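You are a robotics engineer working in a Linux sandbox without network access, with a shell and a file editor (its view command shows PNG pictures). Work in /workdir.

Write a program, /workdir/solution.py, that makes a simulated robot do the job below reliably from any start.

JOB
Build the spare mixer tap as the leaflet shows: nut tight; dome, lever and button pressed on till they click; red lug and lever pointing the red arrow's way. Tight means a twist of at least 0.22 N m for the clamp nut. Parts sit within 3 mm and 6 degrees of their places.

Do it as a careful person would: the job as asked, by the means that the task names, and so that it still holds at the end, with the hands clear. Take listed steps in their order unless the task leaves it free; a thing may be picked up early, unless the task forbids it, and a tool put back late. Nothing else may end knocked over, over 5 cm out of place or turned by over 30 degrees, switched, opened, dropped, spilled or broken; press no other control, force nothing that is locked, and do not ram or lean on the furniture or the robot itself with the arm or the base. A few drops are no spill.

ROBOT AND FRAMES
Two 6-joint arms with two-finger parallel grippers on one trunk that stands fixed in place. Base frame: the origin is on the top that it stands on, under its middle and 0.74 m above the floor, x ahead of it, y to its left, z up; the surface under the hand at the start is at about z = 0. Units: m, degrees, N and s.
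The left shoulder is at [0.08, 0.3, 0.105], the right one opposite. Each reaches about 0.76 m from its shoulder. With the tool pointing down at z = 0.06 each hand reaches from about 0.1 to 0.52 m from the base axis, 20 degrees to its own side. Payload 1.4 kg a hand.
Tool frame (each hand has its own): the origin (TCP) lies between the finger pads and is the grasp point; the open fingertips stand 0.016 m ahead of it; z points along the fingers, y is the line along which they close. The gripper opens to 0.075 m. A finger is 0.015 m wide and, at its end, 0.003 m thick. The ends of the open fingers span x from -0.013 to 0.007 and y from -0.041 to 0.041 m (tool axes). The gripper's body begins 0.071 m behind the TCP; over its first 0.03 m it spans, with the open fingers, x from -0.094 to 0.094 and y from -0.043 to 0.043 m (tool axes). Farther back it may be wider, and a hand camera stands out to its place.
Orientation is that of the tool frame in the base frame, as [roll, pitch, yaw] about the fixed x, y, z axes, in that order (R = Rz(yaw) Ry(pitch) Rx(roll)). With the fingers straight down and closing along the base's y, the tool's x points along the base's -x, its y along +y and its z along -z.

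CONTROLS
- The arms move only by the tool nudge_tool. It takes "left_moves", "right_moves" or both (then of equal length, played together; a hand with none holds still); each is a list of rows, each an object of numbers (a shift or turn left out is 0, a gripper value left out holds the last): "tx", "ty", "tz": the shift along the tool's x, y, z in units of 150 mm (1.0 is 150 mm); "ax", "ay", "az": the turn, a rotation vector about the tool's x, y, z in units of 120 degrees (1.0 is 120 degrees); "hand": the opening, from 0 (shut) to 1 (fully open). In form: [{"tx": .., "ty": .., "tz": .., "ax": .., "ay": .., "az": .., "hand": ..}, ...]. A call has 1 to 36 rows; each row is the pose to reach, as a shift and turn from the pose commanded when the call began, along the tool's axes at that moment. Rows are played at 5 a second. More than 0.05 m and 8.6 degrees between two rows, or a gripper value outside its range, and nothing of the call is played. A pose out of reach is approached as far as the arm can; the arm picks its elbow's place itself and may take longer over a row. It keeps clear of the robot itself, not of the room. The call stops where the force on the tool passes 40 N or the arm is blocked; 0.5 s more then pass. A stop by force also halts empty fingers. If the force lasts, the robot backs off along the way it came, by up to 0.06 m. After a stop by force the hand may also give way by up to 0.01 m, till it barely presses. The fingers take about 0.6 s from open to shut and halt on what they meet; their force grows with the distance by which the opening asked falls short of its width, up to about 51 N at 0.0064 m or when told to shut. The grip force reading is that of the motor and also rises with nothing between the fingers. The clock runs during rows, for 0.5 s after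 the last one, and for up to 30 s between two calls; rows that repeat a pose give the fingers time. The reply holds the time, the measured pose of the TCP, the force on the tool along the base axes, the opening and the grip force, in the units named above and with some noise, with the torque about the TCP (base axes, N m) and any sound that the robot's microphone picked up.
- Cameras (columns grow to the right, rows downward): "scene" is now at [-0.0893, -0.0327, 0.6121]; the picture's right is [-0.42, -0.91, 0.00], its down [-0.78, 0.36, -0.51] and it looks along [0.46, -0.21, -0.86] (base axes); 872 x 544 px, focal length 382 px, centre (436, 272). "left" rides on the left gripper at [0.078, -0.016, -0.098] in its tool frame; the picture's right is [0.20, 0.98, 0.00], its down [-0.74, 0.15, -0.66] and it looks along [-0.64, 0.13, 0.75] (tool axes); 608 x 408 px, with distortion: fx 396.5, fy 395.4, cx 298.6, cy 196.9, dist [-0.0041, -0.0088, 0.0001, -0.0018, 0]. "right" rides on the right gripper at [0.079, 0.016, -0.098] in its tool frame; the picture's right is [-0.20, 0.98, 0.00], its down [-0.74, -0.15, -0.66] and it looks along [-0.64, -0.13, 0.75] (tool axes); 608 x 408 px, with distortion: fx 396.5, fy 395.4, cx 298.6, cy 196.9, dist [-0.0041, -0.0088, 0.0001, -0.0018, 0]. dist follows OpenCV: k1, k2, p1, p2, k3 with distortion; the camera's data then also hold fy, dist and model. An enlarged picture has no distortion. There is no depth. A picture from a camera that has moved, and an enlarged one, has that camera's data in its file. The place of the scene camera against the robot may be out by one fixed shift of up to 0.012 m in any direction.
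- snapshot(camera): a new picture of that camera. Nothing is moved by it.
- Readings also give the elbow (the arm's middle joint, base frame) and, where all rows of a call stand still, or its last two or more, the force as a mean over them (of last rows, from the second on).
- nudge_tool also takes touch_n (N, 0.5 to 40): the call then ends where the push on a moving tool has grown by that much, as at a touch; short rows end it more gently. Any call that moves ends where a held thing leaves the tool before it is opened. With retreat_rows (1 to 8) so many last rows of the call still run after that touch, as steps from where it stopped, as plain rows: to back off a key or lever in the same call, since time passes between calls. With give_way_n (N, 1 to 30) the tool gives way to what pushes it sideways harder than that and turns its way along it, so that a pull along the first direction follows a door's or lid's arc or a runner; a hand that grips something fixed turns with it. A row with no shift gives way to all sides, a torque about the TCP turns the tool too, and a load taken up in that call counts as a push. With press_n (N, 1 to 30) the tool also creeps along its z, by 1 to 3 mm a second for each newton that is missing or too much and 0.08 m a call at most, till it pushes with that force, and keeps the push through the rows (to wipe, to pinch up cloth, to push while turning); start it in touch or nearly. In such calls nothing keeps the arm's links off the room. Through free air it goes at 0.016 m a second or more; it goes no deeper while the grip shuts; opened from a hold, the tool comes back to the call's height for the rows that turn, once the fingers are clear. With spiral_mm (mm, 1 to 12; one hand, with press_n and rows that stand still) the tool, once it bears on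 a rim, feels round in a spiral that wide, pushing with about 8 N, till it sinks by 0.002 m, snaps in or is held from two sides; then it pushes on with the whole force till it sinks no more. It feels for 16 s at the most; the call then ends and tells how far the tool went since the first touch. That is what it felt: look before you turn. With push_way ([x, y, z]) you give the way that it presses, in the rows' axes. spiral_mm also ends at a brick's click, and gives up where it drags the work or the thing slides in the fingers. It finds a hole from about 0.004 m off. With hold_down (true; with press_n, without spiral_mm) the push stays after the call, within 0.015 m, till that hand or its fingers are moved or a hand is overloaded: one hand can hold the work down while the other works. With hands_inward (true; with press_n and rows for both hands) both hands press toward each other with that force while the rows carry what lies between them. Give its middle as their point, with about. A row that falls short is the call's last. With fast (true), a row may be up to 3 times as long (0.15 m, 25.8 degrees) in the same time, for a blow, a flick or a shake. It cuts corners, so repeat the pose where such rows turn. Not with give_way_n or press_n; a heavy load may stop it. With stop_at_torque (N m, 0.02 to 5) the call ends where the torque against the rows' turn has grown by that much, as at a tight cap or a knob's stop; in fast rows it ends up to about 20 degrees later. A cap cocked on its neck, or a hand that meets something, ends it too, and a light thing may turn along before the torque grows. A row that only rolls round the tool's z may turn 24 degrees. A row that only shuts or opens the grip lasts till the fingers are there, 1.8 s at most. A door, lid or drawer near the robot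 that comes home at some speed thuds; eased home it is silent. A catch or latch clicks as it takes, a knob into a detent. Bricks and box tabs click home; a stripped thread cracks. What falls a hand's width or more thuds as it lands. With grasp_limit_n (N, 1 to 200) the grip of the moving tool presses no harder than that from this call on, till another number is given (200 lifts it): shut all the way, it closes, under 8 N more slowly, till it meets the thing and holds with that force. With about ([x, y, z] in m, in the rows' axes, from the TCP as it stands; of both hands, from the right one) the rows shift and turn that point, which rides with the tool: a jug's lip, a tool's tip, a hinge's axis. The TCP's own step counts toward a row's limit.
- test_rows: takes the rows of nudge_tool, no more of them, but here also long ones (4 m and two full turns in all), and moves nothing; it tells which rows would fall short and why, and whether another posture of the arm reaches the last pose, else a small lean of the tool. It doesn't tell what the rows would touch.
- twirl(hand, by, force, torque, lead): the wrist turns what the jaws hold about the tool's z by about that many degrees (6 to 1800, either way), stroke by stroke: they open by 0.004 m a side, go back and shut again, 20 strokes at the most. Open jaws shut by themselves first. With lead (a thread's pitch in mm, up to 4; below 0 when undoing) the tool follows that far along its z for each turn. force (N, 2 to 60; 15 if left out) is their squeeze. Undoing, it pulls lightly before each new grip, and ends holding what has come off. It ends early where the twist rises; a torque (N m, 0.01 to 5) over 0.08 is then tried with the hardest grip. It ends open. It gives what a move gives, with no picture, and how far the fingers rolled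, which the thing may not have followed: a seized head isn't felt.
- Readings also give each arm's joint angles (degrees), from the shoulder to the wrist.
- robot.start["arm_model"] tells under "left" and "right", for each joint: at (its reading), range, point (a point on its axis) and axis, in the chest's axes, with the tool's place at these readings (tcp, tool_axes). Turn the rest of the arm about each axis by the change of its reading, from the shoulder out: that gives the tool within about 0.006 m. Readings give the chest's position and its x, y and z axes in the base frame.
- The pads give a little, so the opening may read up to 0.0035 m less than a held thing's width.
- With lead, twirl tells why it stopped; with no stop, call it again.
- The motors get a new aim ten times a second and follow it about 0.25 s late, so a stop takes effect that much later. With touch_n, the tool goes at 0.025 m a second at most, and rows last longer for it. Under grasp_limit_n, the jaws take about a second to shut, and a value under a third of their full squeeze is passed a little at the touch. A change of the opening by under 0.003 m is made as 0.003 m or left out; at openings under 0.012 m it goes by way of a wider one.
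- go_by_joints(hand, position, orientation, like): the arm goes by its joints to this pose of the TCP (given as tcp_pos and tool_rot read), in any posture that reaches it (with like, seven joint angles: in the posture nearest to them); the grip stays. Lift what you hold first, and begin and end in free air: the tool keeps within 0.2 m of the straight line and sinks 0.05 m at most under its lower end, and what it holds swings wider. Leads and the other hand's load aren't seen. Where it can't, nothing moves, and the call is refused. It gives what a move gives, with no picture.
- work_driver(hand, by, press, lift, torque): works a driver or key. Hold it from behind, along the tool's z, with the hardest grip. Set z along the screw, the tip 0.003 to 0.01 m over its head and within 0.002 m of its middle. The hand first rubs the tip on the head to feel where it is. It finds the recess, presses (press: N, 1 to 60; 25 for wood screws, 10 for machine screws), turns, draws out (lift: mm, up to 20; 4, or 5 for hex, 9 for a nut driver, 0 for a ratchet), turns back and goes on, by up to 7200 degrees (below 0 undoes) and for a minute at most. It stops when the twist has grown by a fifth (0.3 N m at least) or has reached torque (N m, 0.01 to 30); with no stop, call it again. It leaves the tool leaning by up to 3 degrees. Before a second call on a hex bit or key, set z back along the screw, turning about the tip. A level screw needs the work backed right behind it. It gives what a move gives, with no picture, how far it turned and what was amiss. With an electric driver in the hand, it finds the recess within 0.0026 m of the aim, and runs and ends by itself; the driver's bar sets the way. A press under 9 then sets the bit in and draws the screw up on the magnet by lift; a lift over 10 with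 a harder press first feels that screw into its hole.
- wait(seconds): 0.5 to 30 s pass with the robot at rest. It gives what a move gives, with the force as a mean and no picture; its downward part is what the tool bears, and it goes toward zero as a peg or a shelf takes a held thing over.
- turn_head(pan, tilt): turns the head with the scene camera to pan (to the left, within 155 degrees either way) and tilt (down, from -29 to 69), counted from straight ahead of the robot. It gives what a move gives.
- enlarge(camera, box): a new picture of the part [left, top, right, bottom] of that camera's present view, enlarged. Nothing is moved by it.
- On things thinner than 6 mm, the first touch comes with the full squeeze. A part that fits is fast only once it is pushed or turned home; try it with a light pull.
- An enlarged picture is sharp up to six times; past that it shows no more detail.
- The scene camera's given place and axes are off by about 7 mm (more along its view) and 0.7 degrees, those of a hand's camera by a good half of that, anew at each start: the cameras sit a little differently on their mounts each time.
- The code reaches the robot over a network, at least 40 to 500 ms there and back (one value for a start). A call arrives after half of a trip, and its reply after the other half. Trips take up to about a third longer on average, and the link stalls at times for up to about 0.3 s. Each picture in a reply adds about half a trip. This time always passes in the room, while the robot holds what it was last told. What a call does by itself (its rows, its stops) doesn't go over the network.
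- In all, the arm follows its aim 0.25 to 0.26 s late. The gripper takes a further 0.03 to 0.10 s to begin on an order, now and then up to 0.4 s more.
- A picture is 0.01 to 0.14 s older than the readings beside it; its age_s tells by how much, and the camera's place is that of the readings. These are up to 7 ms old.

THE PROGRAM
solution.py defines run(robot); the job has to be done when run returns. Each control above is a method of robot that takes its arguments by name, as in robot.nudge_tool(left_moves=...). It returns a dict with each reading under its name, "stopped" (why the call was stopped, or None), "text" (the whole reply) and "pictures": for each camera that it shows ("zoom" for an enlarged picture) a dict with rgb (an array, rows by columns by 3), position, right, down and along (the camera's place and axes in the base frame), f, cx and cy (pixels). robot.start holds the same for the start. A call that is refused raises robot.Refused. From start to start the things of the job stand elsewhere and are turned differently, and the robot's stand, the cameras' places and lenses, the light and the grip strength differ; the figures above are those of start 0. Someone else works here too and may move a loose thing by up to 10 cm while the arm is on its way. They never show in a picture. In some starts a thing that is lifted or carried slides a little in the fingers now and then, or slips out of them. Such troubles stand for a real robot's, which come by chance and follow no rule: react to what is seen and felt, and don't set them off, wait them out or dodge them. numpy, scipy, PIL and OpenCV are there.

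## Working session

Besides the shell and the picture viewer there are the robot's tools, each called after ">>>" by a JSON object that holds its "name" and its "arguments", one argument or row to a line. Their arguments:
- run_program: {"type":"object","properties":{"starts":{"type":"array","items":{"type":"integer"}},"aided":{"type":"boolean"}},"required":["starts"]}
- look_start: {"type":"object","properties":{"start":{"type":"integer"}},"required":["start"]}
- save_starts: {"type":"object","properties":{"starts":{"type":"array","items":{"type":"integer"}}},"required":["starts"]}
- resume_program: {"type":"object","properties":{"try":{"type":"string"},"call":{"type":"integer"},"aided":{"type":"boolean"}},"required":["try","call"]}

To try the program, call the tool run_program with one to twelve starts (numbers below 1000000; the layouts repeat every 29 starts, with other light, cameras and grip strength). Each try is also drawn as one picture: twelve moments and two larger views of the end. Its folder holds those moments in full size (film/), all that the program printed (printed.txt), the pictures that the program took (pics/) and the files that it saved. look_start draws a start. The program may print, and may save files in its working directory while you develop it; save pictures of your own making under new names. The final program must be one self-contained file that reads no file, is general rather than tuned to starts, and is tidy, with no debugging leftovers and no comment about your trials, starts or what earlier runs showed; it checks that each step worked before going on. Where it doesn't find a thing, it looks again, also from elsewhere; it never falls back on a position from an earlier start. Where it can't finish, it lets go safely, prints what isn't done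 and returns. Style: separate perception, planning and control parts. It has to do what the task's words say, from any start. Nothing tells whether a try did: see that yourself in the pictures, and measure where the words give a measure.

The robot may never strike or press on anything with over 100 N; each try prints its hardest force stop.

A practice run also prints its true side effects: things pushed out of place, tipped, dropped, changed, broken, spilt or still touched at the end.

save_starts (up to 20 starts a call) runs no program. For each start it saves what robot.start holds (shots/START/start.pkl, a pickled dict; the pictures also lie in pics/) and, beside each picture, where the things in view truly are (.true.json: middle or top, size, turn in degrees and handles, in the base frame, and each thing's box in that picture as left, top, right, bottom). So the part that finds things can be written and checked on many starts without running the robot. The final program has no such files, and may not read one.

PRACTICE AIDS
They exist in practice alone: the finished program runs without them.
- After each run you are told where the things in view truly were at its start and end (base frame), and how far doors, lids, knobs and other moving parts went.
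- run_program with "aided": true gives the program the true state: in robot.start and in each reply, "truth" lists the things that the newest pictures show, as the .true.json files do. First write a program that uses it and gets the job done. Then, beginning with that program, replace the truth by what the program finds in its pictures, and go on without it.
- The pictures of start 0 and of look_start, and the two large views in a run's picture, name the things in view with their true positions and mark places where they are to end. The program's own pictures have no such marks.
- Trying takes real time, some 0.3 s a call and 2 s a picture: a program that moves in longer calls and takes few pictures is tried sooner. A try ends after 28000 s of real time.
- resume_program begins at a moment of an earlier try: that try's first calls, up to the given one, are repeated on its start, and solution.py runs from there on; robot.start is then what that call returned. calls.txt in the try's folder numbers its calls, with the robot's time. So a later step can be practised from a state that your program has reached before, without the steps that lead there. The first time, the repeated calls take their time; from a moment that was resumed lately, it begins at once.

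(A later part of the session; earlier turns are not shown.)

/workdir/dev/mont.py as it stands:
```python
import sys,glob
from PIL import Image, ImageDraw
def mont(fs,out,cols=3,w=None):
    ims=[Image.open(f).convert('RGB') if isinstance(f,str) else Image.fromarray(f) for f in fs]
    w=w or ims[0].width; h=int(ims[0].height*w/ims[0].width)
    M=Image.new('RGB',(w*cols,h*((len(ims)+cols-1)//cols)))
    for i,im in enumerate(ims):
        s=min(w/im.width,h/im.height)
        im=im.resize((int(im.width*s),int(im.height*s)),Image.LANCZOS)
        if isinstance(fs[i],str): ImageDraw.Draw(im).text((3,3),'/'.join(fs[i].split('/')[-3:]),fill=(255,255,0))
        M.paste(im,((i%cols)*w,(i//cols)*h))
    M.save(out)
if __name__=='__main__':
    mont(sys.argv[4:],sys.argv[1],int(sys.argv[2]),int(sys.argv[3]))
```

```bash
cd /workdir; cat dev/hooks.py dev/lib.py dev/rep.py dev/exp8.py
```

```text
# ---------------- development hooks ----------------
import pickle, base64, zlib, traceback, time
np.set_printoptions(precision=2, suppress=True, linewidth=200)
LOG = []; CALLS = [0]; NOTES = []
OUT = open('out.txt', 'w'); _print = print
def print(*a, **k):
    _print(*a, file=OUT); OUT.flush()
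    t = ' '.join(map(str, a))
    if t.startswith(('Trying again', 'While', 'Stopped', 'The tap is')): NOTES.append('%d %s' % (CALLS[0], t.replace('Trying again, as the ', '').replace('Trying again, as ', '')))
SHAPES = {s.name: s for s in (BOARD, GASKET, PLATE, SPOUT, RING, CARTRIDGE, NUT, DOME, LEVER, BUTTON, STAND, LEAFLET, REST)}
U6 = np.r_[[1e3] * 3, [1 / DEG] * 3]
_call = Rig.call
def _logged(self, name, **a):
    r = _call(self, name, **a); CALLS[0] += 1
    e = {k: v for k, v in r.items() if k != 'pictures'}
    LOG.append(dict(n=CALLS[0], name=name, args=a, r=e))
    for c, p in r.get('pictures', {}).items():
        q = dict(p); q['rgb'] = cv2.imencode('.png', p['rgb'])[1]; LOG[-1]['pic'] = q
    x = [l for l in r['text'].split('\n') if l and not l.startswith(('left_', 'right_', 'chest', 'head', 'time', 'right joints', 'left joints', 'truth'))]
    if r['stopped'] or (x and name not in ('snapshot', 'enlarge')): print('  [%d %.1f] %s %s' % (CALLS[0], r['time_s'], r['stopped'], ' | '.join(x)[:300]))
    if self.readings['time_s'] > LIMIT: raise RuntimeError('dev time limit')
    return r
LIMIT = 1200
Rig.call = _logged
_pic = Hand.picture
def _picture(self, around=None):
    v = _pic(self, around); v.n = CALLS[0]
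    LOG[-1].update(C=v.T, side=self.side, mount=self.arm.mount, q=self.q(), opening=self.opening(), world=world_of(WORKER[0]))
    return v
Hand.picture = _picture
WORKER = [None]
def world_of(w):
    return dict(things=[(t.shape.name, t.T, t.fitted) for t in w.room.things],
                loads={s: (w.room.things.index(h.load), h.held) for s, h in w.hands.items() if h.load in w.room.things})
def draw_fit(tag, *fits):
    view = fits[0].scene(fits[0].x)[0][0]; im = view.rgb.copy()
    for f in fits:
        for t, hits in zip(getattr(f, 'traces', []), getattr(f, 'hits', [])):
            for p, h in zip(t.uv, hits):
                cv2.circle(im, (int(p[0] * 8), int(p[1] * 8)), 9, (0, 255, 255) if h else (255, 0, 255), -1, cv2.LINE_AA, 3)
    cv2.putText(im, '%d %s %s' % (CALLS[0], tag, ' '.join('%.2f' % f.support for f in fits)), (4, 18), 0, .6, (255, 255, 0), 2)
    cv2.imwrite('fit_%03d_%s.jpg' % (CALLS[0], tag), im[:, :, ::-1])
def wrap_fn(name, after):
    f = globals()[name]
    def g(*a, **k):
        r = f(*a, **k); after(r, *a, **k); return r
    globals()[name] = g
def wrap_method(cls, name, after=None, before=None):
    f = getattr(cls, name)
    def g(*a, **k):
        if before: before(*a, **k)
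        r = f(*a, **k)
        if after: after(r, *a, **k)
        return r
    setattr(cls, name, g)
def now(): return '[%d %.0fs]' % (CALLS[0], WORKER[0].rig.readings['time_s'])
wrap_fn('sight_board', lambda r, *a: (print(now(), 'board', '%.2f' % r[1].support, r[1].count, r[1].x * U6), draw_fit('board', r[1])))
wrap_fn('best_front', lambda r, v, p, *a: (print(now(), 'front', p.shape.name, '%.2f' % r[1].support, r[1].count, r[0][:3, 3] * 1e3, '%.0f %.0f' % (yaw_of(r[0]) / DEG, tilt_of(r[0]) / DEG), r[1].x * U6), draw_fit('front', r[1])))
wrap_fn('find_mount', lambda r, told, views: print(now(), 'mount', offset(told, r) * U6))
def save_state(w, tag):
    sv = JOB[0].surveyor
    st = dict(calls=CALLS[0], world=world_of(w), lost=[t.lost for t in w.room.things], room={k: v for k, v in w.room.__dict__.items() if k not in ('things', 'board', 'arms')},
              walls=w.room.walls, mat=w.room.mat, head={k: v for k, v in w.head.__dict__.items() if k != 'rig'}, done=JOB[0].done,
              surveyor=dict(mat_points=sv.mat_points, unseen=sv.unseen),
              lenses={k: dict(v.__dict__, rgb=None, _slopes=None) for k, v in w.rig.lenses.items()},
              hands={s: ({k: v for k, v in h.__dict__.items() if k not in ('rig', 'arm', 'load')}, h.arm.__dict__) for s, h in w.hands.items()})
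    pickle.dump(st, open('state_%03d_%s.pkl' % (CALLS[0], tag.replace(' ', '_')), 'wb'))
def load_state(w, blob):
    st = pickle.loads(zlib.decompress(base64.b64decode(blob))); CALLS[0] = st['calls']
    w.room.things = [Thing(SHAPES[n], T, f) for n, T, f in st['world']['things']]
    for t, l in zip(w.room.things, st['lost']): t.lost = l
    w.room.__dict__.update(st['room']); w.room.board = w.room.all(BOARD, True)[0]
    JOB[0].surveyor.__dict__.update(st['surveyor']); JOB[0].done = st['done']
    for k, d in st['lenses'].items():
        w.rig.lenses[k] = object.__new__(View); w.rig.lenses[k].__dict__.update(d)
    w.head.__dict__.update(st['head'])
    for s, (h, a) in st['hands'].items():
        w.hands[s].__dict__.update(h); w.hands[s].arm.__dict__.update(a)
    for s, (i, h) in st['world']['loads'].items(): w.hands[s].load, w.hands[s].held = w.room.things[i], h
TRUE_SHAPES = {'mixer tap body': BOARD, 'deck gasket': GASKET, 'deck plate': PLATE, 'swivel spout': SPOUT, 'bearing ring': RING, 'tap cartridge': CARTRIDGE, 'clamp nut': NUT, 'dome cover': DOME, 'steel lever': LEVER, 'lever button': BUTTON, 'spout stand': STAND, 'leaflet': LEAFLET, 'plate rest': REST}
def truths(r):
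    t = r.get('truth', []); return t['things'] if isinstance(t, dict) else t
def thing_of(t):
    sh = TRUE_SHAPES[t['name']]; yaw = t['yaw'] * DEG
    R = turn_z(yaw if sh in (STAND, REST) else yaw + 90 * DEG if sh is LEAFLET else yaw - 90 * DEG)
    mid = sh.middle
    if sh is SPOUT:
        mid = np.array([.0855, 0, .063]); R = R @ (turn_y(t['tilt'] * DEG) if t['tilt'] < 60 else turn_x(90 * DEG))
    T = pose(t['centre']) @ R @ pose(-mid)
    if sh is not SPOUT and t['tilt'] < 3: T[2, 3] = t['foot_top_z'][0]
    return Thing(sh, T)
def show_truth(w, name=None):
    r = w.rig.call('snapshot', camera='scene')
    for t in truths(r):
        if t['name'] in TRUE_SHAPES and (name is None or TRUE_SHAPES[t['name']].name == name): print('   truth', t['name'], t['centre'], t['yaw'], t['tilt'], t['foot_top_z'], {k: v for k, v in t.items() if k not in ('name', 'centre', 'yaw', 'tilt', 'foot_top_z', 'box', 'size')})
def state(h, tag=''):
    print('  ', now(), tag, 'miss', offset(h.arm.tool(h.goal), h.tool()) * U6, 'F', h.reading('force'), 'M', h.reading('moment'), 'op %.1f' % (h.opening() * 1e3), h.reading('gripper_force'))
JOB=[None]
def dev_main(robot, body):
    if STATE:
        dummy = dict(rgb=np.zeros((4, 4, 3), np.uint8), f=1, cx=1, cy=1, right=(1, 0, 0), down=(0, 1, 0), along=(0, 0, 1), position=(0, 0, 0))
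        robot.start['pictures'] = {k: dummy for k in ('left', 'right', 'scene')}
    job = JOB[0] = Job(robot); w = WORKER[0] = job.worker
    if STATE:
        load_state(w, STATE)
    try: body(job)
    except Exception: traceback.print_exc(file=OUT); NOTES.append('EXC ' + traceback.format_exc()[-120:])
    pickle.dump(LOG, open('log.pkl', 'wb'))
    OUT.close()
    _print('done', job.done, ' | '.join(NOTES)[:500])

_watch = Head.picture
def _watched(self, around=None):
    v = _watch(self, around); v.n = CALLS[0]; w = WORKER[0]
    LOG[-1].update(C=v.T, side='scene', world=world_of(w), tools={s: (h.tool(), h.opening()) for s, h in w.hands.items()}, qs={s: h.q() for s, h in w.hands.items()})
    return v
Head.picture = _watched
wrap_fn('locate_held',lambda r,*a:(print(now(),'held %.2f'%r[1].support,r[1].count,r[1].x*U6),draw_fit('held',r[1])))
wrap_fn('locate_fit',lambda r,v,b,*a:print(now(),'tap',len(v),offset(b@shift(z=.13),r[0]@shift(z=.13))*U6,r[1] is not None))
wrap_fn('locate_tap',lambda r,v,*a:print(now(),'  tapfit %.2f'%r[1].support,r[1].count,r[1].x*U6))
def _tri(r,a,b,shape,held):
    r=r[0],r[2]
    print(now(),'TRI',shape.name,np.round(r[1].supports,2),r[1].count,r[1].x[:6]*U6,'depth %.2f'%(r[1].x[6]*1e3))
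    if not hasattr(r[1],'traces'): return
    ims=[]
    for k,(view,_,_) in enumerate(r[1].scene(r[1].x)):
        im=view.rgb.copy()
        for p,h in zip(r[1].traces[k].uv,r[1].hits[k]):cv2.circle(im,(int(p[0]*8),int(p[1]*8)),9,(0,255,255) if h else (255,0,255),-1,cv2.LINE_AA,3)
        ims.append(cv2.resize(im,(608,408)))
    cv2.imwrite('fit_%03d_tri.jpg'%CALLS[0],np.hstack(ims)[:,:,::-1])
wrap_fn('triangulate',_tri)
wrap_fn('witness_view',lambda r,*a:print(now(),'witness',None if r is None else r/DEG))
def _surveyed(r,s,*a):
    print('== survey',now(),'lack',[p.shape.name for p in s.lacking()],len(s.unseen))
wrap_method(Surveyor,'survey',_surveyed)
wrap_method(Surveyor,'search_by_hand',_surveyed)
wrap_method(Surveyor,'forget',lambda r,s,t:print('   forget',t.shape.name,t.T[:3,3]*1e3))
wrap_method(Hand,'settle',lambda r,h,*a,**k:state(h,'settled'))
wrap_method(Hand,'fingers',lambda r,h,*a,**k:state(h,'fingers'))
def wrap_static(name,after):
    f=getattr(Worker,name)
    def g(*a,**k):
        r=f(*a,**k);after(r,*a,**k);return r
    setattr(Worker,name,staticmethod(g))
wrap_static('lower',lambda r,h,T,*a,**k:state(h,'lower to %.1f lag %.1f'%(T[2,3]*1e3,r*1e3)))
wrap_static('bear_down',lambda r,h,T,*a,**k:state(h,'bear %s at %.1f lag %.1f'%(np.array(a),T[2,3]*1e3,r*1e3)))
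wrap_static('feel_round',lambda r,h,T,*a,**k:(state(h,'feel %s off %s'%(r,offset(T,h.part())*U6)),NOTES.append('%d feel %s %s'%(CALLS[0],h.load.shape.name[:4],r))))
wrap_method(Hand,'through',lambda r,h,*a,**k:state(h,'travel'))
wrap_static('draw_tight',lambda r,h,*a,**k:state(h,'draw_tight %s'%r))
_follow=Hand.follow
def _followed(self,path,push=0.0,*a,**k):
    _follow(self,path,push,*a,**k)
    if np.linalg.norm((push+np.zeros(6))[:3])>5 or 'stop_at_torque' in k: state(self,'push %.0f'%np.linalg.norm(push[:3]))
Hand.follow=_followed

wrap_fn('locate_on_tap',lambda r,v,b,tap,sh,*a:(print(now(),'ontap',sh.name,'%.2f'%r[1].support,r[1].count,untwist(r[0])*U6),draw_fit('ontap',r[1])))
wrap_fn('plan_carry',lambda r,room,th,*a:print('==',now(),th.shape.name,th.T[:3,3]*1e3,r.side,'%.1f'%r.cost,r.grasp,None if r.spot is None else r.spot[:3,3]*1e3))
wrap_fn('best_spout_yaw',lambda r,*a:print('== spout yaw',r/DEG))
def _tr(w,name):
    if 'truth' in w.rig.readings:
        for t in truths(w.rig.readings):
            if t['name'] in TRUE_SHAPES and TRUE_SHAPES[t['name']].name==name: print('   truth', t['name'], t['centre'], t['yaw'], t['tilt'], t['foot_top_z'])
wrap_method(Surveyor,'inspect',lambda r,s,th,step,*a:_tr(s.worker,th.shape.name))
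wrap_method(Job,'mount',before=lambda j,step:save_state(j.worker,step.shape.name))
wrap_method(Worker,'tighten',before=lambda w,*a:save_state(w,'tighten'))
wrap_method(Worker,'swivel',before=lambda w,sp,st,yaw:print('== swivel',now(),yaw_of(inv(w.room.board.T)@sp.T)/DEG,'to',yaw/DEG))
wrap_method(Worker,'press_on_top',before=lambda w,*a:print('== press on top',now()))
def whole(job):
    try:
        if not STATE: job.prepare()
        job.build(); print('The tap is built.')
    except Trouble as trouble: job.give_up(trouble)

def _seated(home,w,h,step,home0):
    print('   BIAS',step.shape.name,'felt',offset(home0,h.part())*U6)
wrap_method(Worker,'slide_on',_seated)
import glob,json,pickle,sys,time,os
for _f in sorted(glob.glob('/workdir/src/[a-y]_*.py')):
    exec(compile(open(_f).read(),_f,'exec'))
from PIL import Image
from mont import mont
np.set_printoptions(precision=4,suppress=True,linewidth=170)
def load(png):
    j=json.load(open(png[:-4]+'.json'));j['rgb']=np.array(Image.open(png).convert('RGB'));return View(j)
def draw(view,things,scale=1,blockers=(),crop=False,img=None):
    im=cv2.resize(view.rgb,None,fx=scale,fy=scale,interpolation=cv2.INTER_CUBIC) if img is None else img
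    allp=[]
    for m,T in things:
        t=Trace(view,m,T,[(a,b) for a,b in things if a is not m]+list(blockers))
        if not len(t.uv):continue
        o,s=view.edges_across(t.uv,t.normals,2);hit=((abs(o)<1.2)&(s>.2)).any(1)
        for p,h in zip(t.uv,hit):
            q=(p+.5)*scale-.5;allp.append(q)
            cv2.circle(im,(int(round(q[0]*8)),int(round(q[1]*8))),8,(0,255,255) if h else (255,0,255),-1,cv2.LINE_AA,3)
    if crop and allp:
        a=np.maximum(np.min(allp,0)-25,0).astype(int);b=(np.max(allp,0)+25).astype(int);im=im[a[1]:b[1],a[0]:b[0]]
    return np.ascontiguousarray(im)
def bundle(items,build,p0,ps,widths=(4,3,2,1.4,1,.7,.7),pose_s=[.01]*3+[.05]*3,verbose=True,count=500):
    """items: list of dict(view,T,blockers); fits the shape parameters and every pose"""
    p=np.array(p0,float);p0=p.copy();ps=np.array(ps,float);n=len(p)
    for w in widths:
        D=[];cache={}
        for it in items:
            key=it.get('op');bb=build if key is None else build(key)
            if key not in cache:
                m=bb(p);cache[key]=m,[bb(p+np.eye(n)[i]*1e-2) if ps[i]>0 else m for i in range(n)]
            m,ms=cache[key]
            v,T=it['view'],it['T'];t=Trace(v,m,T,it.get('blockers',()),count)
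            if len(t.uv)<10: D.append(None);continue
            P=t.points(m)
            Jp=np.stack([((v.pixels(apply(moved(T,s),P))-t.uv)*t.normals).sum(1)/1e-5 for s in np.eye(6)*1e-5],1)
            Js=np.stack([((v.pixels(apply(T,t.points(mm)))-t.uv)*t.normals).sum(1)/1e-2 for mm in ms],1)
            o,s=v.edges_across(t.uv,t.normals,int(3*w+2));D.append([Jp,Js,o,s,np.zeros(6)])
        dp=np.zeros(n);Pp=np.diag(np.maximum(ps,1e-6)**-2.)
        for k in range(6):
            sig=max(.6,w*(1-.08*k));H=Pp.copy();g=-Pp@(p+dp-p0);keep=[]
            for d,it in zip(D,items):
                if d is None:keep.append(None);continue
                Jp,Js,o,s,dx=d;miss=o-(Jp@dx+Js@dp)[:,None];od=s*np.exp(-.5*(miss/sig)**2);tr=od/(od.sum(1,keepdims=True)+.12)
                W=tr.sum(1)/sig**2/4;r=(tr*miss).sum(1)/sig**2/4
                PP=np.diag(np.array(it.get('s',pose_s))**-2.)
                A=np.linalg.inv(Jp.T@(Jp*W[:,None])+PP);Bm=Jp.T@(Js*W[:,None]);gp=Jp.T@r-PP@dx
                H+=Js.T@(Js*W[:,None])-Bm.T@A@Bm;g+=Js.T@r-Bm.T@A@gp;keep.append((A,Bm,gp))
                it['support']=float(((abs(miss)<1.2)&(s>.2)).any(1).mean())
            st=np.linalg.solve(H,g);dp+=st
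            for d,kp in zip(D,keep):
                if d is not None:d[4]+=kp[0]@(kp[2]-kp[1]@st)
        p+=dp
        for d,it in zip(D,items):
            if d is not None:it['T']=moved(it['T'],d[4])
    if verbose:print('p',p.round(2),'\n sd',np.sqrt(np.diag(np.linalg.inv(H))).round(2),'\n support',np.round([it.get('support',0) for it in items],2))
    return p
def tool_of(r,side): return pose(r[side+'_tcp_pos'],Rotation.from_euler('xyz',r[side+'_tool_rot'],degrees=True).as_matrix())
def things(r):
    t=r['truth'];return t['things'] if isinstance(t,dict) else t
def rectify(view,T,x0,x1,y0,y1,px=4,grid=10,gain=1):
    """picture warped onto the plane z=0 of pose T (camera frame), mm ranges; x right, y up"""
    xs=np.arange(x0,x1,1/px);ys=np.arange(y1,y0,-1/px);X,Y=np.meshgrid(xs,ys)
    uv=view.pixels(apply(T,np.stack([X,Y,0*X],-1)*MM)).astype(np.float32)
    im=cv2.remap(view.rgb,uv,None,cv2.INTER_CUBIC)
    if gain!=1: im=(255*(im/255.)**(1/gain)).astype(np.uint8)
    o=im.copy()
    for g in range(int(np.ceil(x0/grid))*grid,int(x1),grid):
        cv2.line(o,(int((g-x0)*px),0),(int((g-x0)*px),im.shape[0]),(255,0,0) if g==0 else (0,255,255),1)
    for g in range(int(np.ceil(y0/grid))*grid,int(y1),grid):
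        cv2.line(o,(0,int((y1-g)*px)),(im.shape[1],int((y1-g)*px)),(255,0,0) if g==0 else (0,255,255),1)
    im=cv2.addWeighted(im,.7,o,.3,0)
    for g in range(int(np.ceil(x0/grid/2))*grid*2,int(x1),grid*2): cv2.putText(im,str(g),(int((g-x0)*px)+1,12),0,.4,(255,255,0),1)
    for g in range(int(np.ceil(y0/grid/2))*grid*2,int(y1),grid*2): cv2.putText(im,str(g),(1,int((y1-g)*px)-1),0,.4,(255,255,0),1)
    return im
TRUE_SHAPES={'mixer tap body':BOARD,'deck gasket':GASKET,'deck plate':PLATE,'swivel spout':SPOUT,'bearing ring':RING,'tap cartridge':CARTRIDGE,'clamp nut':NUT,'dome cover':DOME,'steel lever':LEVER,'lever button':BUTTON,'spout stand':STAND,'leaflet':LEAFLET,'plate rest':REST}
def thing_of(t):
    sh=TRUE_SHAPES[t['name']];yaw=t['yaw']*DEG
    if sh in(STAND,): R=turn_z(yaw)
    elif sh is REST: R=turn_z(yaw)
    elif sh is LEAFLET: R=turn_z(yaw+90*DEG)
    else: R=turn_z(yaw-90*DEG)
    mid=sh.middle
    if sh is SPOUT:
        mid=np.array([.0855,0,.063]);R=R@(turn_y(t['tilt']*DEG) if t['tilt']<60 else turn_x(90*DEG))
    T=pose(t['centre'])@R@pose(-mid)
    if sh is not SPOUT and t['tilt']<3: T[2,3]=t['foot_top_z'][0]
    return Thing(sh,T)
def layout(st):
    out=[]
    for c in('scene','left','right'):
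        for t in json.load(open(f'/workdir/shots/{st}/pics/000_{c}.true.json'))['things']:
            if t['name'] in TRUE_SHAPES and abs(t['centre'][1])<.8 and not any(o['name']==t['name'] and o['centre']==t['centre'] for o in out): out.append(t)
    return [thing_of(t) for t in out]
U6=np.r_[[1e3]*3,[1/DEG]*3]
SHAPES={s.name:s for s in TRUE_SHAPES.values()}
def log(run):
    L=pickle.load(open(sorted(glob.glob(f'/workdir/runs/{run}*'))[0]+'/log.pkl','rb'));return L
def view_of(e):
    p=dict(e['pic']);p['rgb']=cv2.imdecode(p['rgb'],1);v=View(p)
    if 'C' in e:v.T=e['C']
    return v
def track(L,side,start):
    """per nudge: commanded joints of all rows, measured joints after"""
    aim=tool_of(start,side);out=[];B=inv(ARM_BASES[side])
    for e in L:
        rows=e['args'].get(side+'_moves')
        if e['name']!='nudge_tool' or not rows:continue
        P=[aim@twist(np.array([r[k] for k in ROW_KEYS])*ROW_UNITS) for r in rows]
        m=tool_of(e['r'],side);out.append((e['n'],inverse(B@np.array([aim]+P),True),inverse(B@m,True),e))
        aim=m if e['r']['stopped'] else P[-1]
    return out
def scatter(sets,out,cols=3,size=420):
    ims=[]
    for title,x,y,xr,yr in sets:
        im=np.full((size*2//3,size,3),255,np.uint8);H,W=im.shape[:2]
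        fx=lambda v:int((v-xr[0])/(xr[1]-xr[0])*W);fy=lambda v:int(H-(v-yr[0])/(yr[1]-yr[0])*H)
        for g in np.linspace(*xr,9):cv2.line(im,(fx(g),0),(fx(g),H),(225,225,225));cv2.putText(im,'%.2g'%g,(fx(g),H-3),0,.35,(0,0,0))
        for g in np.linspace(*yr,9):cv2.line(im,(0,fy(g)),(W,fy(g)),(225,225,225));cv2.putText(im,'%.2g'%g,(2,fy(g)),0,.35,(0,0,0))
        for a,b in zip(x,y):cv2.circle(im,(fx(np.clip(a,*xr)),fy(np.clip(b,*yr))),2,(200,0,0),-1)
        cv2.putText(im,title,(40,15),0,.5,(0,0,200));ims.append(im)
    mont(ims,out,cols,size)
def jr(r,side):
    a=np.array(r[side+'_joint angles']);s=-1 if side=='left' else 1
    return np.array([s*a[0],a[1],a[3]-90,a[4],s*(90-a[5]),s*a[6]])*DEG
def items_from(run,name,ns,mesh,reach=.012,tilt=.006,yaw=.03):
    L=log(run);out=[]
    for n in ns:
        e=L[[x['n'] for x in L].index(n)];v=view_of(e);W=e['world'];fing=(fingers_at(e['opening']),inv(e['mount']))
        ld=W['loads'].get(e['side'])
        if ld and W['things'][ld[0]][0]==name:T=e['C']@inv(e['mount'])@ld[1];tl=.08
        else:T=min([t[1] for t in W['things'] if t[0]==name],key=lambda T:norm(T[:3,3]-apply(e['C']@inv(e['mount']),[0,0,.05])));tl=tilt
        T,f=locate(v,mesh,T,[reach/2]*3+[tl,tl,yaw],[fing],reach)
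        out.append(dict(view=v,T=inv(v.T)@T,blockers=[fing],T0=T,n=n,e=e))
    return out
def room_of(path):
    st=pickle.load(open(glob.glob('/workdir/runs/'+path)[0],'rb'));room=Room()
    room.things=[Thing(SHAPES[n],T,f) for n,T,f in st['world']['things']];room.walls,room.mat,room.board=st['walls'],st['mat'],room.all(BOARD,True)[0]
    for s,(h,a) in st['hands'].items():
        room.arms[s]=object.__new__(ArmModel);room.arms[s].__dict__.update(a)
    return room,st
def start_of(n): return pickle.load(open(f'/workdir/shots/{n}/start.pkl','rb'))
from lib import *
ENTRY={s.shape.name:s.entry for s in leaflet_steps()}
def hv(e):
    v=view_of(e)
    if e['side']!='scene':v.fingers=[(fingers_at(e['opening']),inv(e['mount']))]
    return v
HOME={s.shape:s.home for s in leaflet_steps()};HOME[NUT]=.117
def snap(room):
    for t in room.things:
        if t.fitted and t.shape is not BOARD:
            T=inv(room.board.T)@t.T;z=.056 if t.shape is RING and T[2,3]<.08 else HOME[t.shape]
            t.T=room.board.T@shift(z=z)@turn_z(yaw_of(T) if t.shape is SPOUT else 0)
def cases(run,name):
    """argument sets of locate_fit for looks with a witness"""
    L=log(run);out=[]
    for a,b in zip(L,L[1:]):
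        if 'world' in a and 'world' in b and a['side']!=b['side'] and b['side']!='scene' and a['world']['loads']:
            W=a['world'];side,(i,held)=next(iter(W['loads'].items()))
            if W['things'][i][0]!=name or b['side']==side:continue
            room=Room();room.things=[Thing(SHAPES[n],T,f) for n,T,f in W['things']];room.board=room.all(BOARD,True)[0]
            snap(room);tool,op=a['tools'][side] if a['side']=='scene' else (a['C']@inv(a['mount']),a['opening'])
            out.append(dict(run=run,n=b['n'],views=[hv(a),hv(b)],board=room.board.T,tap=room.tap_mesh(),height=ENTRY[name],shape=SHAPES[name],tool=tool,held=held,opening=op,
                            wfing=(fingers_at(b['opening']),inv(b['mount']))))
    return out
def overlay(fit,scale=1):
    ims=[]
    for k,(view,_,_) in enumerate(fit.scene(fit.x)):
        im=view.rgb.copy()
        for p,h in zip(fit.traces[k].uv,fit.hits[k]):cv2.circle(im,(int(p[0]*8),int(p[1]*8)),9,(0,255,255) if h else (255,0,255),-1,cv2.LINE_AA,3)
        ims.append(im)
    return ims
def obj(c,d):
    o=object.__new__(c);o.__dict__.update(d);return o
def load_items(name):
    items=pickle.load(open(f'/tmp/{name}_items.pkl','rb'))
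    for it in items:
        it['view']=obj(View,it['view']);it['blockers']=[(obj(Mesh,m),T) for m,T in it['blockers']]
    return items
def sheet(items,m,cols=4,w=400,h=340,scale=2):
    ims=[draw(it['view'],[(m,it['T'])],scale,it['blockers'],crop=True) for it in items]
    ims=[cv2.resize(i,None,fx=min(w/i.shape[1],h/i.shape[0]),fy=min(w/i.shape[1],h/i.shape[0])) for i in ims]
    ims=[np.pad(i,((0,max(0,h-i.shape[0])),(0,max(0,w-i.shape[1])),(0,0))) for i in ims]
    mont(ims,'/tmp/m.png',cols,w)
def run(robot): dev_main(robot,whole)
```

```bash
cd /workdir; sed -n 1,330p src/f_planning.py
```

```text
# ======================================================================================
# PLANNING: the room and the free paths through it
# ======================================================================================

FAR = 0.05
ROBOT_SOLIDS = [disc(58, 0, 70), disc(30, 0, 700)]
ARM_FOOT = [disc(55, -105, 40), block(-38, 38, -102, 102, -105, -95)]
# The robot's controller, which goes by its readings, keeps its hands out of the first and its links out of the second.
BARRED = ([solid for base in ARM_BASES.values() for solid in placed([disc(67, -105, 50)], base)], [disc(42, 0, 700)])
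SCENE_EYE = np.array([-0.09, -0.02, 0.61])
FOLDED = np.array([0, -30, 15, 70, 0, 0]) * DEG
PARKED = {"left": np.array([20, -40, 14, 15, 0, 0]) * DEG, "right": np.array([-20, -40, 14, 15, 0, 0]) * DEG}
FINGERTIP_BALLS = np.r_[(BALL_FINGER != 0) & (HAND_BALLS[:, 2] > -0.01), np.zeros(len(LINK_BALLS), bool)]


def other_side(side):
    return "left" if side == "right" else "right"


def distance(solids, points, radii=0.0):
    """Gap between each ball and the nearest solid, FAR at the most."""
    flat = points.reshape(-1, 3).astype(np.float32)
    reach = FAR + np.max(radii)
    gaps = np.full(len(flat), reach, np.float32)
    if not len(flat):
        return gaps.reshape(points.shape[:-1])
    columns, low, high = flat.T.copy(), flat.min(0), flat.max(0)
    for T, half, rounding in solids:
        middle, size = T[:3, 3], np.abs(T[:3, :3]) @ half + reach
        if (middle + size < low).any() or (middle - size > high).any():
            continue
        near = np.flatnonzero(np.abs(columns[2] - middle[2]) < size[2])
        for axis in (1, 0):
            near = near[np.abs(columns[axis, near] - middle[axis]) < size[axis]]
        x, y, z = (np.abs((flat[near] - middle) @ T[:3, :3]) - (half - (rounding, rounding, 0))).T
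        side = np.hypot(np.maximum(x, 0), np.maximum(y, 0)) + np.minimum(np.maximum(x, y), 0) - rounding
        gap = np.hypot(np.maximum(side, 0), np.maximum(z, 0)) + np.minimum(np.maximum(side, z), 0)
        gaps[near] = np.minimum(gaps[near], gap)
    return np.minimum(gaps.reshape(points.shape[:-1]) - radii, FAR)


class Thing:
    """A shape at a pose; fitted once it is part of the tap, lost when it has been missed there."""

    def __init__(self, shape, T, fitted=False):
        self.shape, self.T, self.fitted, self.lost = shape, T, fitted, False

    def solids(self):
        return placed(self.shape.solids, self.T)

    def middle(self):
        return apply(self.T, self.shape.middle)


class Room:
    """What is known to stand on the table, the mat's borders and what lies beyond them, and the arms."""

    def __init__(self):
        self.things, self.walls, self.arms = [], [], {}
        self.board = self.mat = None

    def set_mat(self, borders):
        """A wall stands along the mat's far side, and other people's things lie beyond its ends."""
        self.mat, widths = borders, -borders[:, 2] - np.roll(borders[:, 2], 2)
        far = np.argmin(widths + 0.01 * borders[:, 2])
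        self.walls = [solid for k, room, height in ((far, 0, 900), ((far + 1) % 4, 150, 180), (far - 1, 150, 180))
                      for solid in placed([block(room, room + 300, -1200, 1200, 0, height)],
                                          turn_z(math.atan2(borders[k, 1], borders[k, 0])) @ shift(x=-borders[k, 2]))]

    def mat_cells(self):
        """Points all over the mat that are within reach and not under a thing."""
        cells = lattice(np.arange(-0.1, 0.8, 0.025), np.arange(-0.9, 0.9, 0.025), 0.006)
        reach = np.min([np.linalg.norm(cells - arm.base[:3, 3], axis=1) for arm in self.arms.values()], axis=0)
        return cells[(cells[:, :2] @ self.mat[:, :2].T + self.mat[:, 2] < -0.02).all(1) & (reach < 0.66)
                     & (distance(self.solids() + self.arm_feet(), cells) > 0.008)]

    def arm_feet(self):
        return [solid for arm in self.arms.values() for solid in placed(ARM_FOOT, arm.base)]

    def all(self, shape, fitted=False):
        return [thing for thing in self.things if thing.shape is shape and thing.fitted == fitted]

    def solids(self, without=(), fitted=True):
        return ROBOT_SOLIDS + self.walls + [solid for thing in self.things if thing not in without
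                                            and (fitted or not thing.fitted) for solid in thing.solids()]

    def arm_solids(self, side, q):
        chosen = np.r_[0, np.flatnonzero(BALL_FINGER < 0)[0], np.flatnonzero(BALL_RADII > 0.02)]
        balls = zip(self.arms[side].balls(q, FULL_OPENING)[chosen], np.maximum(BALL_RADII[chosen], 0.04))
        return [(pose(centre), np.full(3, r), r) for centre, r in balls] + placed(ARM_FOOT, self.arms[side].base)

    def space(self, side, without=(), other=None):
        """The free space of one arm, with the other one parked or at the given joints."""
        idle = other_side(side)
        others = self.arm_solids(idle, PARKED[idle] if other is None else other)
        return Space(self.arms[side], self.solids(without) + others, self.solids(without, fitted=False) + others)

    def tap_mesh(self, without=()):
        """The board with all that is fitted on it, in the board's frame."""
        return sum((thing.shape.mesh.at(inv(self.board.T) @ thing.T) for thing in self.things
                    if thing.fitted and thing is not self.board and thing not in without), BOARD.mesh)

    def seat(self, thing, height):
        """Notes a part as fitted at that height on the tap; the spout hangs a little in its bearing."""
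        yaw = yaw_of(inv(self.board.T) @ thing.T) if thing.shape is SPOUT else 0.0
        thing.T = self.board.T @ shift(z=height) @ turn_z(yaw) @ turn_y(1.1 * DEG * (thing.shape is SPOUT))
        thing.fitted = True

    def move_board(self, T):
        change = T @ inv(self.board.T)
        for thing in self.things:
            if thing.fitted:
                thing.T = change @ thing.T

    def on_tap(self, T):
        return norm(T[:2, 3] - self.board.T[:2, 3]) < 0.012 and T[2, 3] > 0.03 and tilt_of(T) < 25 * DEG

    def lift(self, thing):
        """How far a thing has to be raised straight up before it is free."""
        if self.on_tap(thing.T):
            top = max(other.T[2, 3] + other.shape.top for other in self.things
                      if other.fitted and other.shape is not SPOUT)
            return max(0.01, top + 0.008 - thing.T[2, 3])
        return 0.055 if thing.shape is SPOUT and tilt_of(thing.T) < 8 * DEG else 0.025


def apart(a, b):
    """Lengths of the moves from each of some sets of joints to each of some others."""
    return np.linalg.norm((np.array(a)[:, None] - np.array(b)) * (1.3, 1.3, 1, 0.7, 0.7, 0.5), axis=2)


def passable(a, b, free):
    q = np.linspace(a, b, 3 + int(np.abs(a - b).max() / 0.02))
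    return free(q).all()


def grow_together(start, goal, free):
    """Grows a tree of free moves from each end till they meet; gives the way through them, or None."""
    chance, trees, count = np.random.default_rng(0), ([[start]], [[goal]]), 24
    for round_ in range(50):
        own, other = trees[round_ % 2], trees[1 - round_ % 2]
        tips = np.array([chain[-1] for chain in own])
        share = np.clip(chance.uniform(-0.5, 1.5, (count, 1)), 0, 1)
        aims = np.where(chance.random((count, 1)) < 0.6, start + share * (goal - start), chance.choice(tips, count))
        aims += min(0.6, 0.2 + 0.03 * round_) * (chance.normal(size=(count, 6)) * (0.6, 1, 1, 0.8, 0.5, 0.7)
                                                 - (0, 0.6, 0.2, 0.2, 0, 0))
        nearest = apart(aims, tips).argmin(1)
        steps = aims - tips[nearest]
        steps /= np.maximum(1, np.abs(steps).max(1, keepdims=True) / 0.4)
        ways = tips[nearest, None] + np.linspace(0.05, 1, 20)[:, None] * steps[:, None]
        passed = np.cumprod(free(ways.reshape(-1, 6)).reshape(count, -1), axis=1).sum(1)
        grown = [own[k] + [way[n - 1 if n == len(way) else 2 * n // 3]] for k, way, n in zip(nearest, ways, passed) if n > 3]
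        own += grown
        if grown:
            lengths = apart([chain[-1] for chain in grown], [chain[-1] for chain in other])
            for k in chance.permutation(len(grown))[:6]:
                way = grown[k] + other[lengths[k].argmin()][::-1]
                if passable(grown[k][-1], way[len(grown[k])], free):
                    return way[::-1] if round_ % 2 else way
    return None


def shortened(corners, free):
    """The same way with its detours cut off."""
    for _ in range(3):
        if len(corners) == 2:
            break
        points = [a + share * (b - a) for a, b in zip(corners, corners[1:]) for share in (0, 0.5)] + [corners[-1]]
        corners, k = [points[0]], 0
        while k < len(points) - 1:
            k = next((n for n in range(len(points) - 1, k + 2 - k % 2, -1) if passable(points[k], points[n], free)),
                     k + 2 - k % 2)
            corners.append(points[k])
    return corners


class Space:
    """Collision tests for one arm."""

    def __init__(self, arm, solids, loose):
        self.arm, self.loose = arm, loose
        self.solids = solids + placed([block(-38, 38, -102, 102, -105, -98)], arm.base)
        self.column = placed([disc(46, -105, 50)], arm.base)

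    def gaps(self, q, opening):
        """Gap of each ball of hand and links to the room, the table and the robot itself."""
        centres, told = self.arm.balls(q, opening), apply(ARM_BASES[self.arm.side], ball_centres(q, opening))
        hand, links = slice(len(HAND_BALLS)), slice(len(HAND_BALLS), None)
        gaps = np.minimum(distance(self.solids, centres, BALL_RADII), centres[..., 2] - BALL_RADII)
        for solids, points, some in ((self.column, centres, hand), (BARRED[0], told, hand), (BARRED[1], told, links)):
            gaps[..., some] = np.minimum(gaps[..., some], distance(solids, points[..., some, :], BALL_RADII[some]))
        return gaps

    def load_gap(self, T, shape, solids=None):
        """Least gap of a shape at these poses."""
        return distance((self.solids if solids is None else solids) + self.column, carried(T, shape.skin)).min(-1)

    def crowding(self, q, opening):
        """Cost of standing at these joints: nothing in free air, infinite in collision."""
        gaps = self.gaps(q, opening)
        cost = (np.clip(1 - gaps / np.where(FINGERTIP_BALLS, 0.005, 0.014), 0, 1) ** 2 *
                np.where(FINGERTIP_BALLS, 0.25, 1.5)).sum(-1)
        return np.where((gaps > np.where(FINGERTIP_BALLS, -0.0012, 0.002)).all(-1), cost, np.inf)

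    def sight_gap(self, q, point, eye=SCENE_EYE):
        """How near the arm, save for its fingertips, comes to the line from an eye to a point."""
        centres, way = self.arm.balls(q, 0.03)[..., ~FINGERTIP_BALLS, :] - point, unit(eye - point)[..., None, :]
        along = np.maximum((centres * way).sum(-1, keepdims=True), 0)
        return (np.linalg.norm(centres - along * way, axis=-1) - BALL_RADII[~FINGERTIP_BALLS]).min(-1)

    def clearance(self, q, opening, load):
        gap = self.gaps(q, opening).min(-1)
        if load is not None:
            shape, held = load
            T = self.arm.tool(q) @ held
            gap = np.minimum(gap, np.minimum(self.load_gap(T, shape), carried(T, shape.skin)[..., 2].min(-1)))
        return gap

    def path(self, start, goal, opening, load=None, margin=0.022):
        """Corner points of a free way between two sets of joints, or None."""
        ends = np.array([start, goal])
        end_gaps, end_points = self.clearance(ends, opening, load), self.arm.tool(ends)[:, :3, 3]
        least = min(0, self.arm.margin(ends).min()) - 1e-6

        def free(q):
            away = np.linalg.norm(self.arm.tool(q)[:, None, :3, 3] - end_points, axis=2)
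            needed = np.minimum(margin, (0.7 * np.maximum(end_gaps, 0) + np.minimum(end_gaps, 0) + 0.2 * away).min(1))
            return (self.clearance(q, opening, load) >= needed - 0.0005) & (self.arm.margin(q) >= least)

        corners = [start, goal] if passable(start, goal, free) else grow_together(start, goal, free)
        if corners is None:
            return self.path(start, goal, opening, load, margin / 2) if margin > 0.008 else None
        return shortened(corners, free)

    def posture_cost(self, stations, least=2 * DEG):
        """Cost of tool poses that follow each other: stations are (stack of poses, openings or None)."""
        joints = [self.arm.joints(T) for T, _ in stations]
        margin = np.min([self.arm.margin(q) for q in joints], axis=0)
        cost = np.where(margin > least, 3 * np.clip(1 - margin / (10 * DEG), 0, 1) ** 2, np.inf)
        cost += 0.3 * np.nan_to_num(joints[0][..., 5] / 2) ** 2
        for q, (_, opening) in zip(joints, stations):
            if opening is not None:
                alive = np.isfinite(cost)
                cost[alive] += self.crowding(q[alive], np.broadcast_to(opening, cost.shape)[alive]) / 2
        return cost


def viewpoints(space, mark, near, far, margin, seed):
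    """Sets of joints, in free air, at which the hand's camera sees a point from a distance in that range."""
    arm, chance, count = space.arm, np.random.default_rng(seed), 6000
    toward = mark - arm.base[:3, 3]
    R = (turns(2, math.atan2(toward[1], toward[0]) + chance.uniform(-1.3, 1.3, count))
         @ turns(1, -chance.uniform(-0.3, 0.8, count)) @ np.diag([-1.0, 1, -1]) @ turns(2, chance.normal(0, 0.3, count)))
    rays = unit(np.c_[chance.uniform(-0.3, 0.3, count), chance.uniform(-0.35, 0.0, count), np.ones(count)])
    T = np.tile(np.eye(4), (count, 1, 1))
    T[:, :3, :3] = R
    T[:, :3, 3] = mark - np.einsum("nij,nj->ni", R, apply(arm.mount, rays * chance.uniform(near, far, (count, 1))))
    q = arm.joints(T)
    q = q[arm.margin(q) > 4 * DEG][:600]
    heights = arm.balls(q, FULL_OPENING)[..., 2] - BALL_RADII
    return q[(space.gaps(q, FULL_OPENING).min(1) > margin) & (heights.min(1) > 0.075)]


def witness_view(space, start, working, q_working, point, eye):
    """Joints from which the idle arm's camera sees a point of the tap past the working arm, and across the line
    from another eye; None if there are none."""
    q = np.vstack([viewpoints(space, point, 0.22, 0.5, 0.035, seed) for seed in range(2)])
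    if not len(q):
        return None
    eyes = (space.arm.tool(q) @ space.arm.mount)[:, :3, 3]
    ways, far = unit(eyes - point), np.linalg.norm(eyes - point, axis=1)
    rays = point + np.linspace(0.04, 0.3, 14)[:, None, None] * ways
    gap = np.minimum(working.sight_gap(q_working, point, eyes), distance(working.solids[:-1], rays[:9]).min(0))
    sought = point + (0, 0, 0.01) + np.vstack([0.018 * CORNERS, 0.035 * np.eye(3), -0.035 * np.eye(3)])
    hidden = fingers_at(FULL_OPENING).hides(space.arm.mount[:3, 3], carried(np.linalg.inv(space.arm.tool(q)), sought).reshape(-1, 3))
    cost = 8 * hidden.reshape(len(q), -1).mean(1) + 6 * np.clip(1 - gap / 0.025, 0, 2) + 5 * (ways @ unit(eye - point)) ** 2 + 3 * far + 2 * ways[:, 2] ** 2 \
        + 0.4 * np.abs(q - start).max(1) + 3 * (space.sight_gap(q, point) < 0.04)
    return q[cost.argmin()]


def next_search_view(space, cells, weights, seed):
    """Joints from which the hand's camera sees most of these weighted points, and the sum of those weights."""
    arm, chance = space.arm, np.random.default_rng(seed)
    odds = weights / (0.1 + np.linalg.norm(cells - arm.base[:3, 3], axis=1)) ** 3
    q = np.vstack([viewpoints(space, cells[k], 0.2, 0.42, 0.02, seed + k)[:25]
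                   for k in chance.choice(len(cells), 8, p=odds / odds.sum())])
    best = 0.0, None
    for joints, camera in zip(q, arm.tool(q) @ arm.mount):
        seen = apply(inv(camera), cells)
        x, y = seen[:, :2].T / np.maximum(seen[:, 2], 1e-3)
        shown = np.flatnonzero((np.abs(x) < 0.6) & (y > -0.4) & (y < 0.08) & (np.linalg.norm(seen, axis=1) < 0.55))
        rays = cells[shown] + (0, 0, 0.004) + np.linspace(0, 0.75, 12)[:, None, None] * (camera[:3, 3] - cells[shown])
        gain = weights[shown][distance(space.solids + space.column, rays).min(0) > 0.003].sum() if len(shown) else 0.0
        best = max(best, (gain, joints), key=lambda entry: entry[0])
    return best


def next_board_view(space, board, start, seed):
    """Joints from which a view of the board tells most about the arm, for little travel."""
    arm, mark = space.arm, (board.T @ POST_MARK)[:3, 3]
    q = viewpoints(space, mark, 0.17, 0.3, 0.045 if len(arm.sightings) < 2 else 0.025, seed)
    if not len(q):
        raise Trouble("the board cannot be seen from anywhere")
    rim = apply(board.T, BOARD.skin[np.abs(BOARD.skin[:, 2] - DECK * MM) < 1e-4])
    seen = carried(np.linalg.inv(arm.tool(q) @ arm.mount), rim)
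    share = (np.abs(seen[..., :2]) < seen[..., 2:] * (0.72, 0.48)).all(-1).mean(1)
    known = arm.sensitivity(np.array([s[0] for s in arm.sightings]).reshape(-1, 6), mark).reshape(-1, len(arm.x))
    J = arm.sensitivity(q, mark)
    gain = np.linalg.slogdet(np.eye(len(arm.x)) + known.T @ known + J.transpose(0, 2, 1) @ J)[1]
    return q[np.argmax(gain - 0.8 * np.abs(q - start).max(1) + 12 * np.minimum(share, 0.75))]


# ======================================================================================
# PLANNING: the leaflet's steps, and the grasps with which each part gets home
# ======================================================================================

BACK_OFF = 0.045
HOVER = 0.007
PRESS_FORCES = (9, 14, 18, 22, 26, 30, 34)
LEANS = np.arange(-30, 46, 5) * DEG
HEADINGS = np.arange(0, 360, 10) * DEG


def opened(width):
    return np.minimum(width + 0.016, FULL_OPENING)


def pinch(heading, lean, lowest, level, behind=0.0):
```

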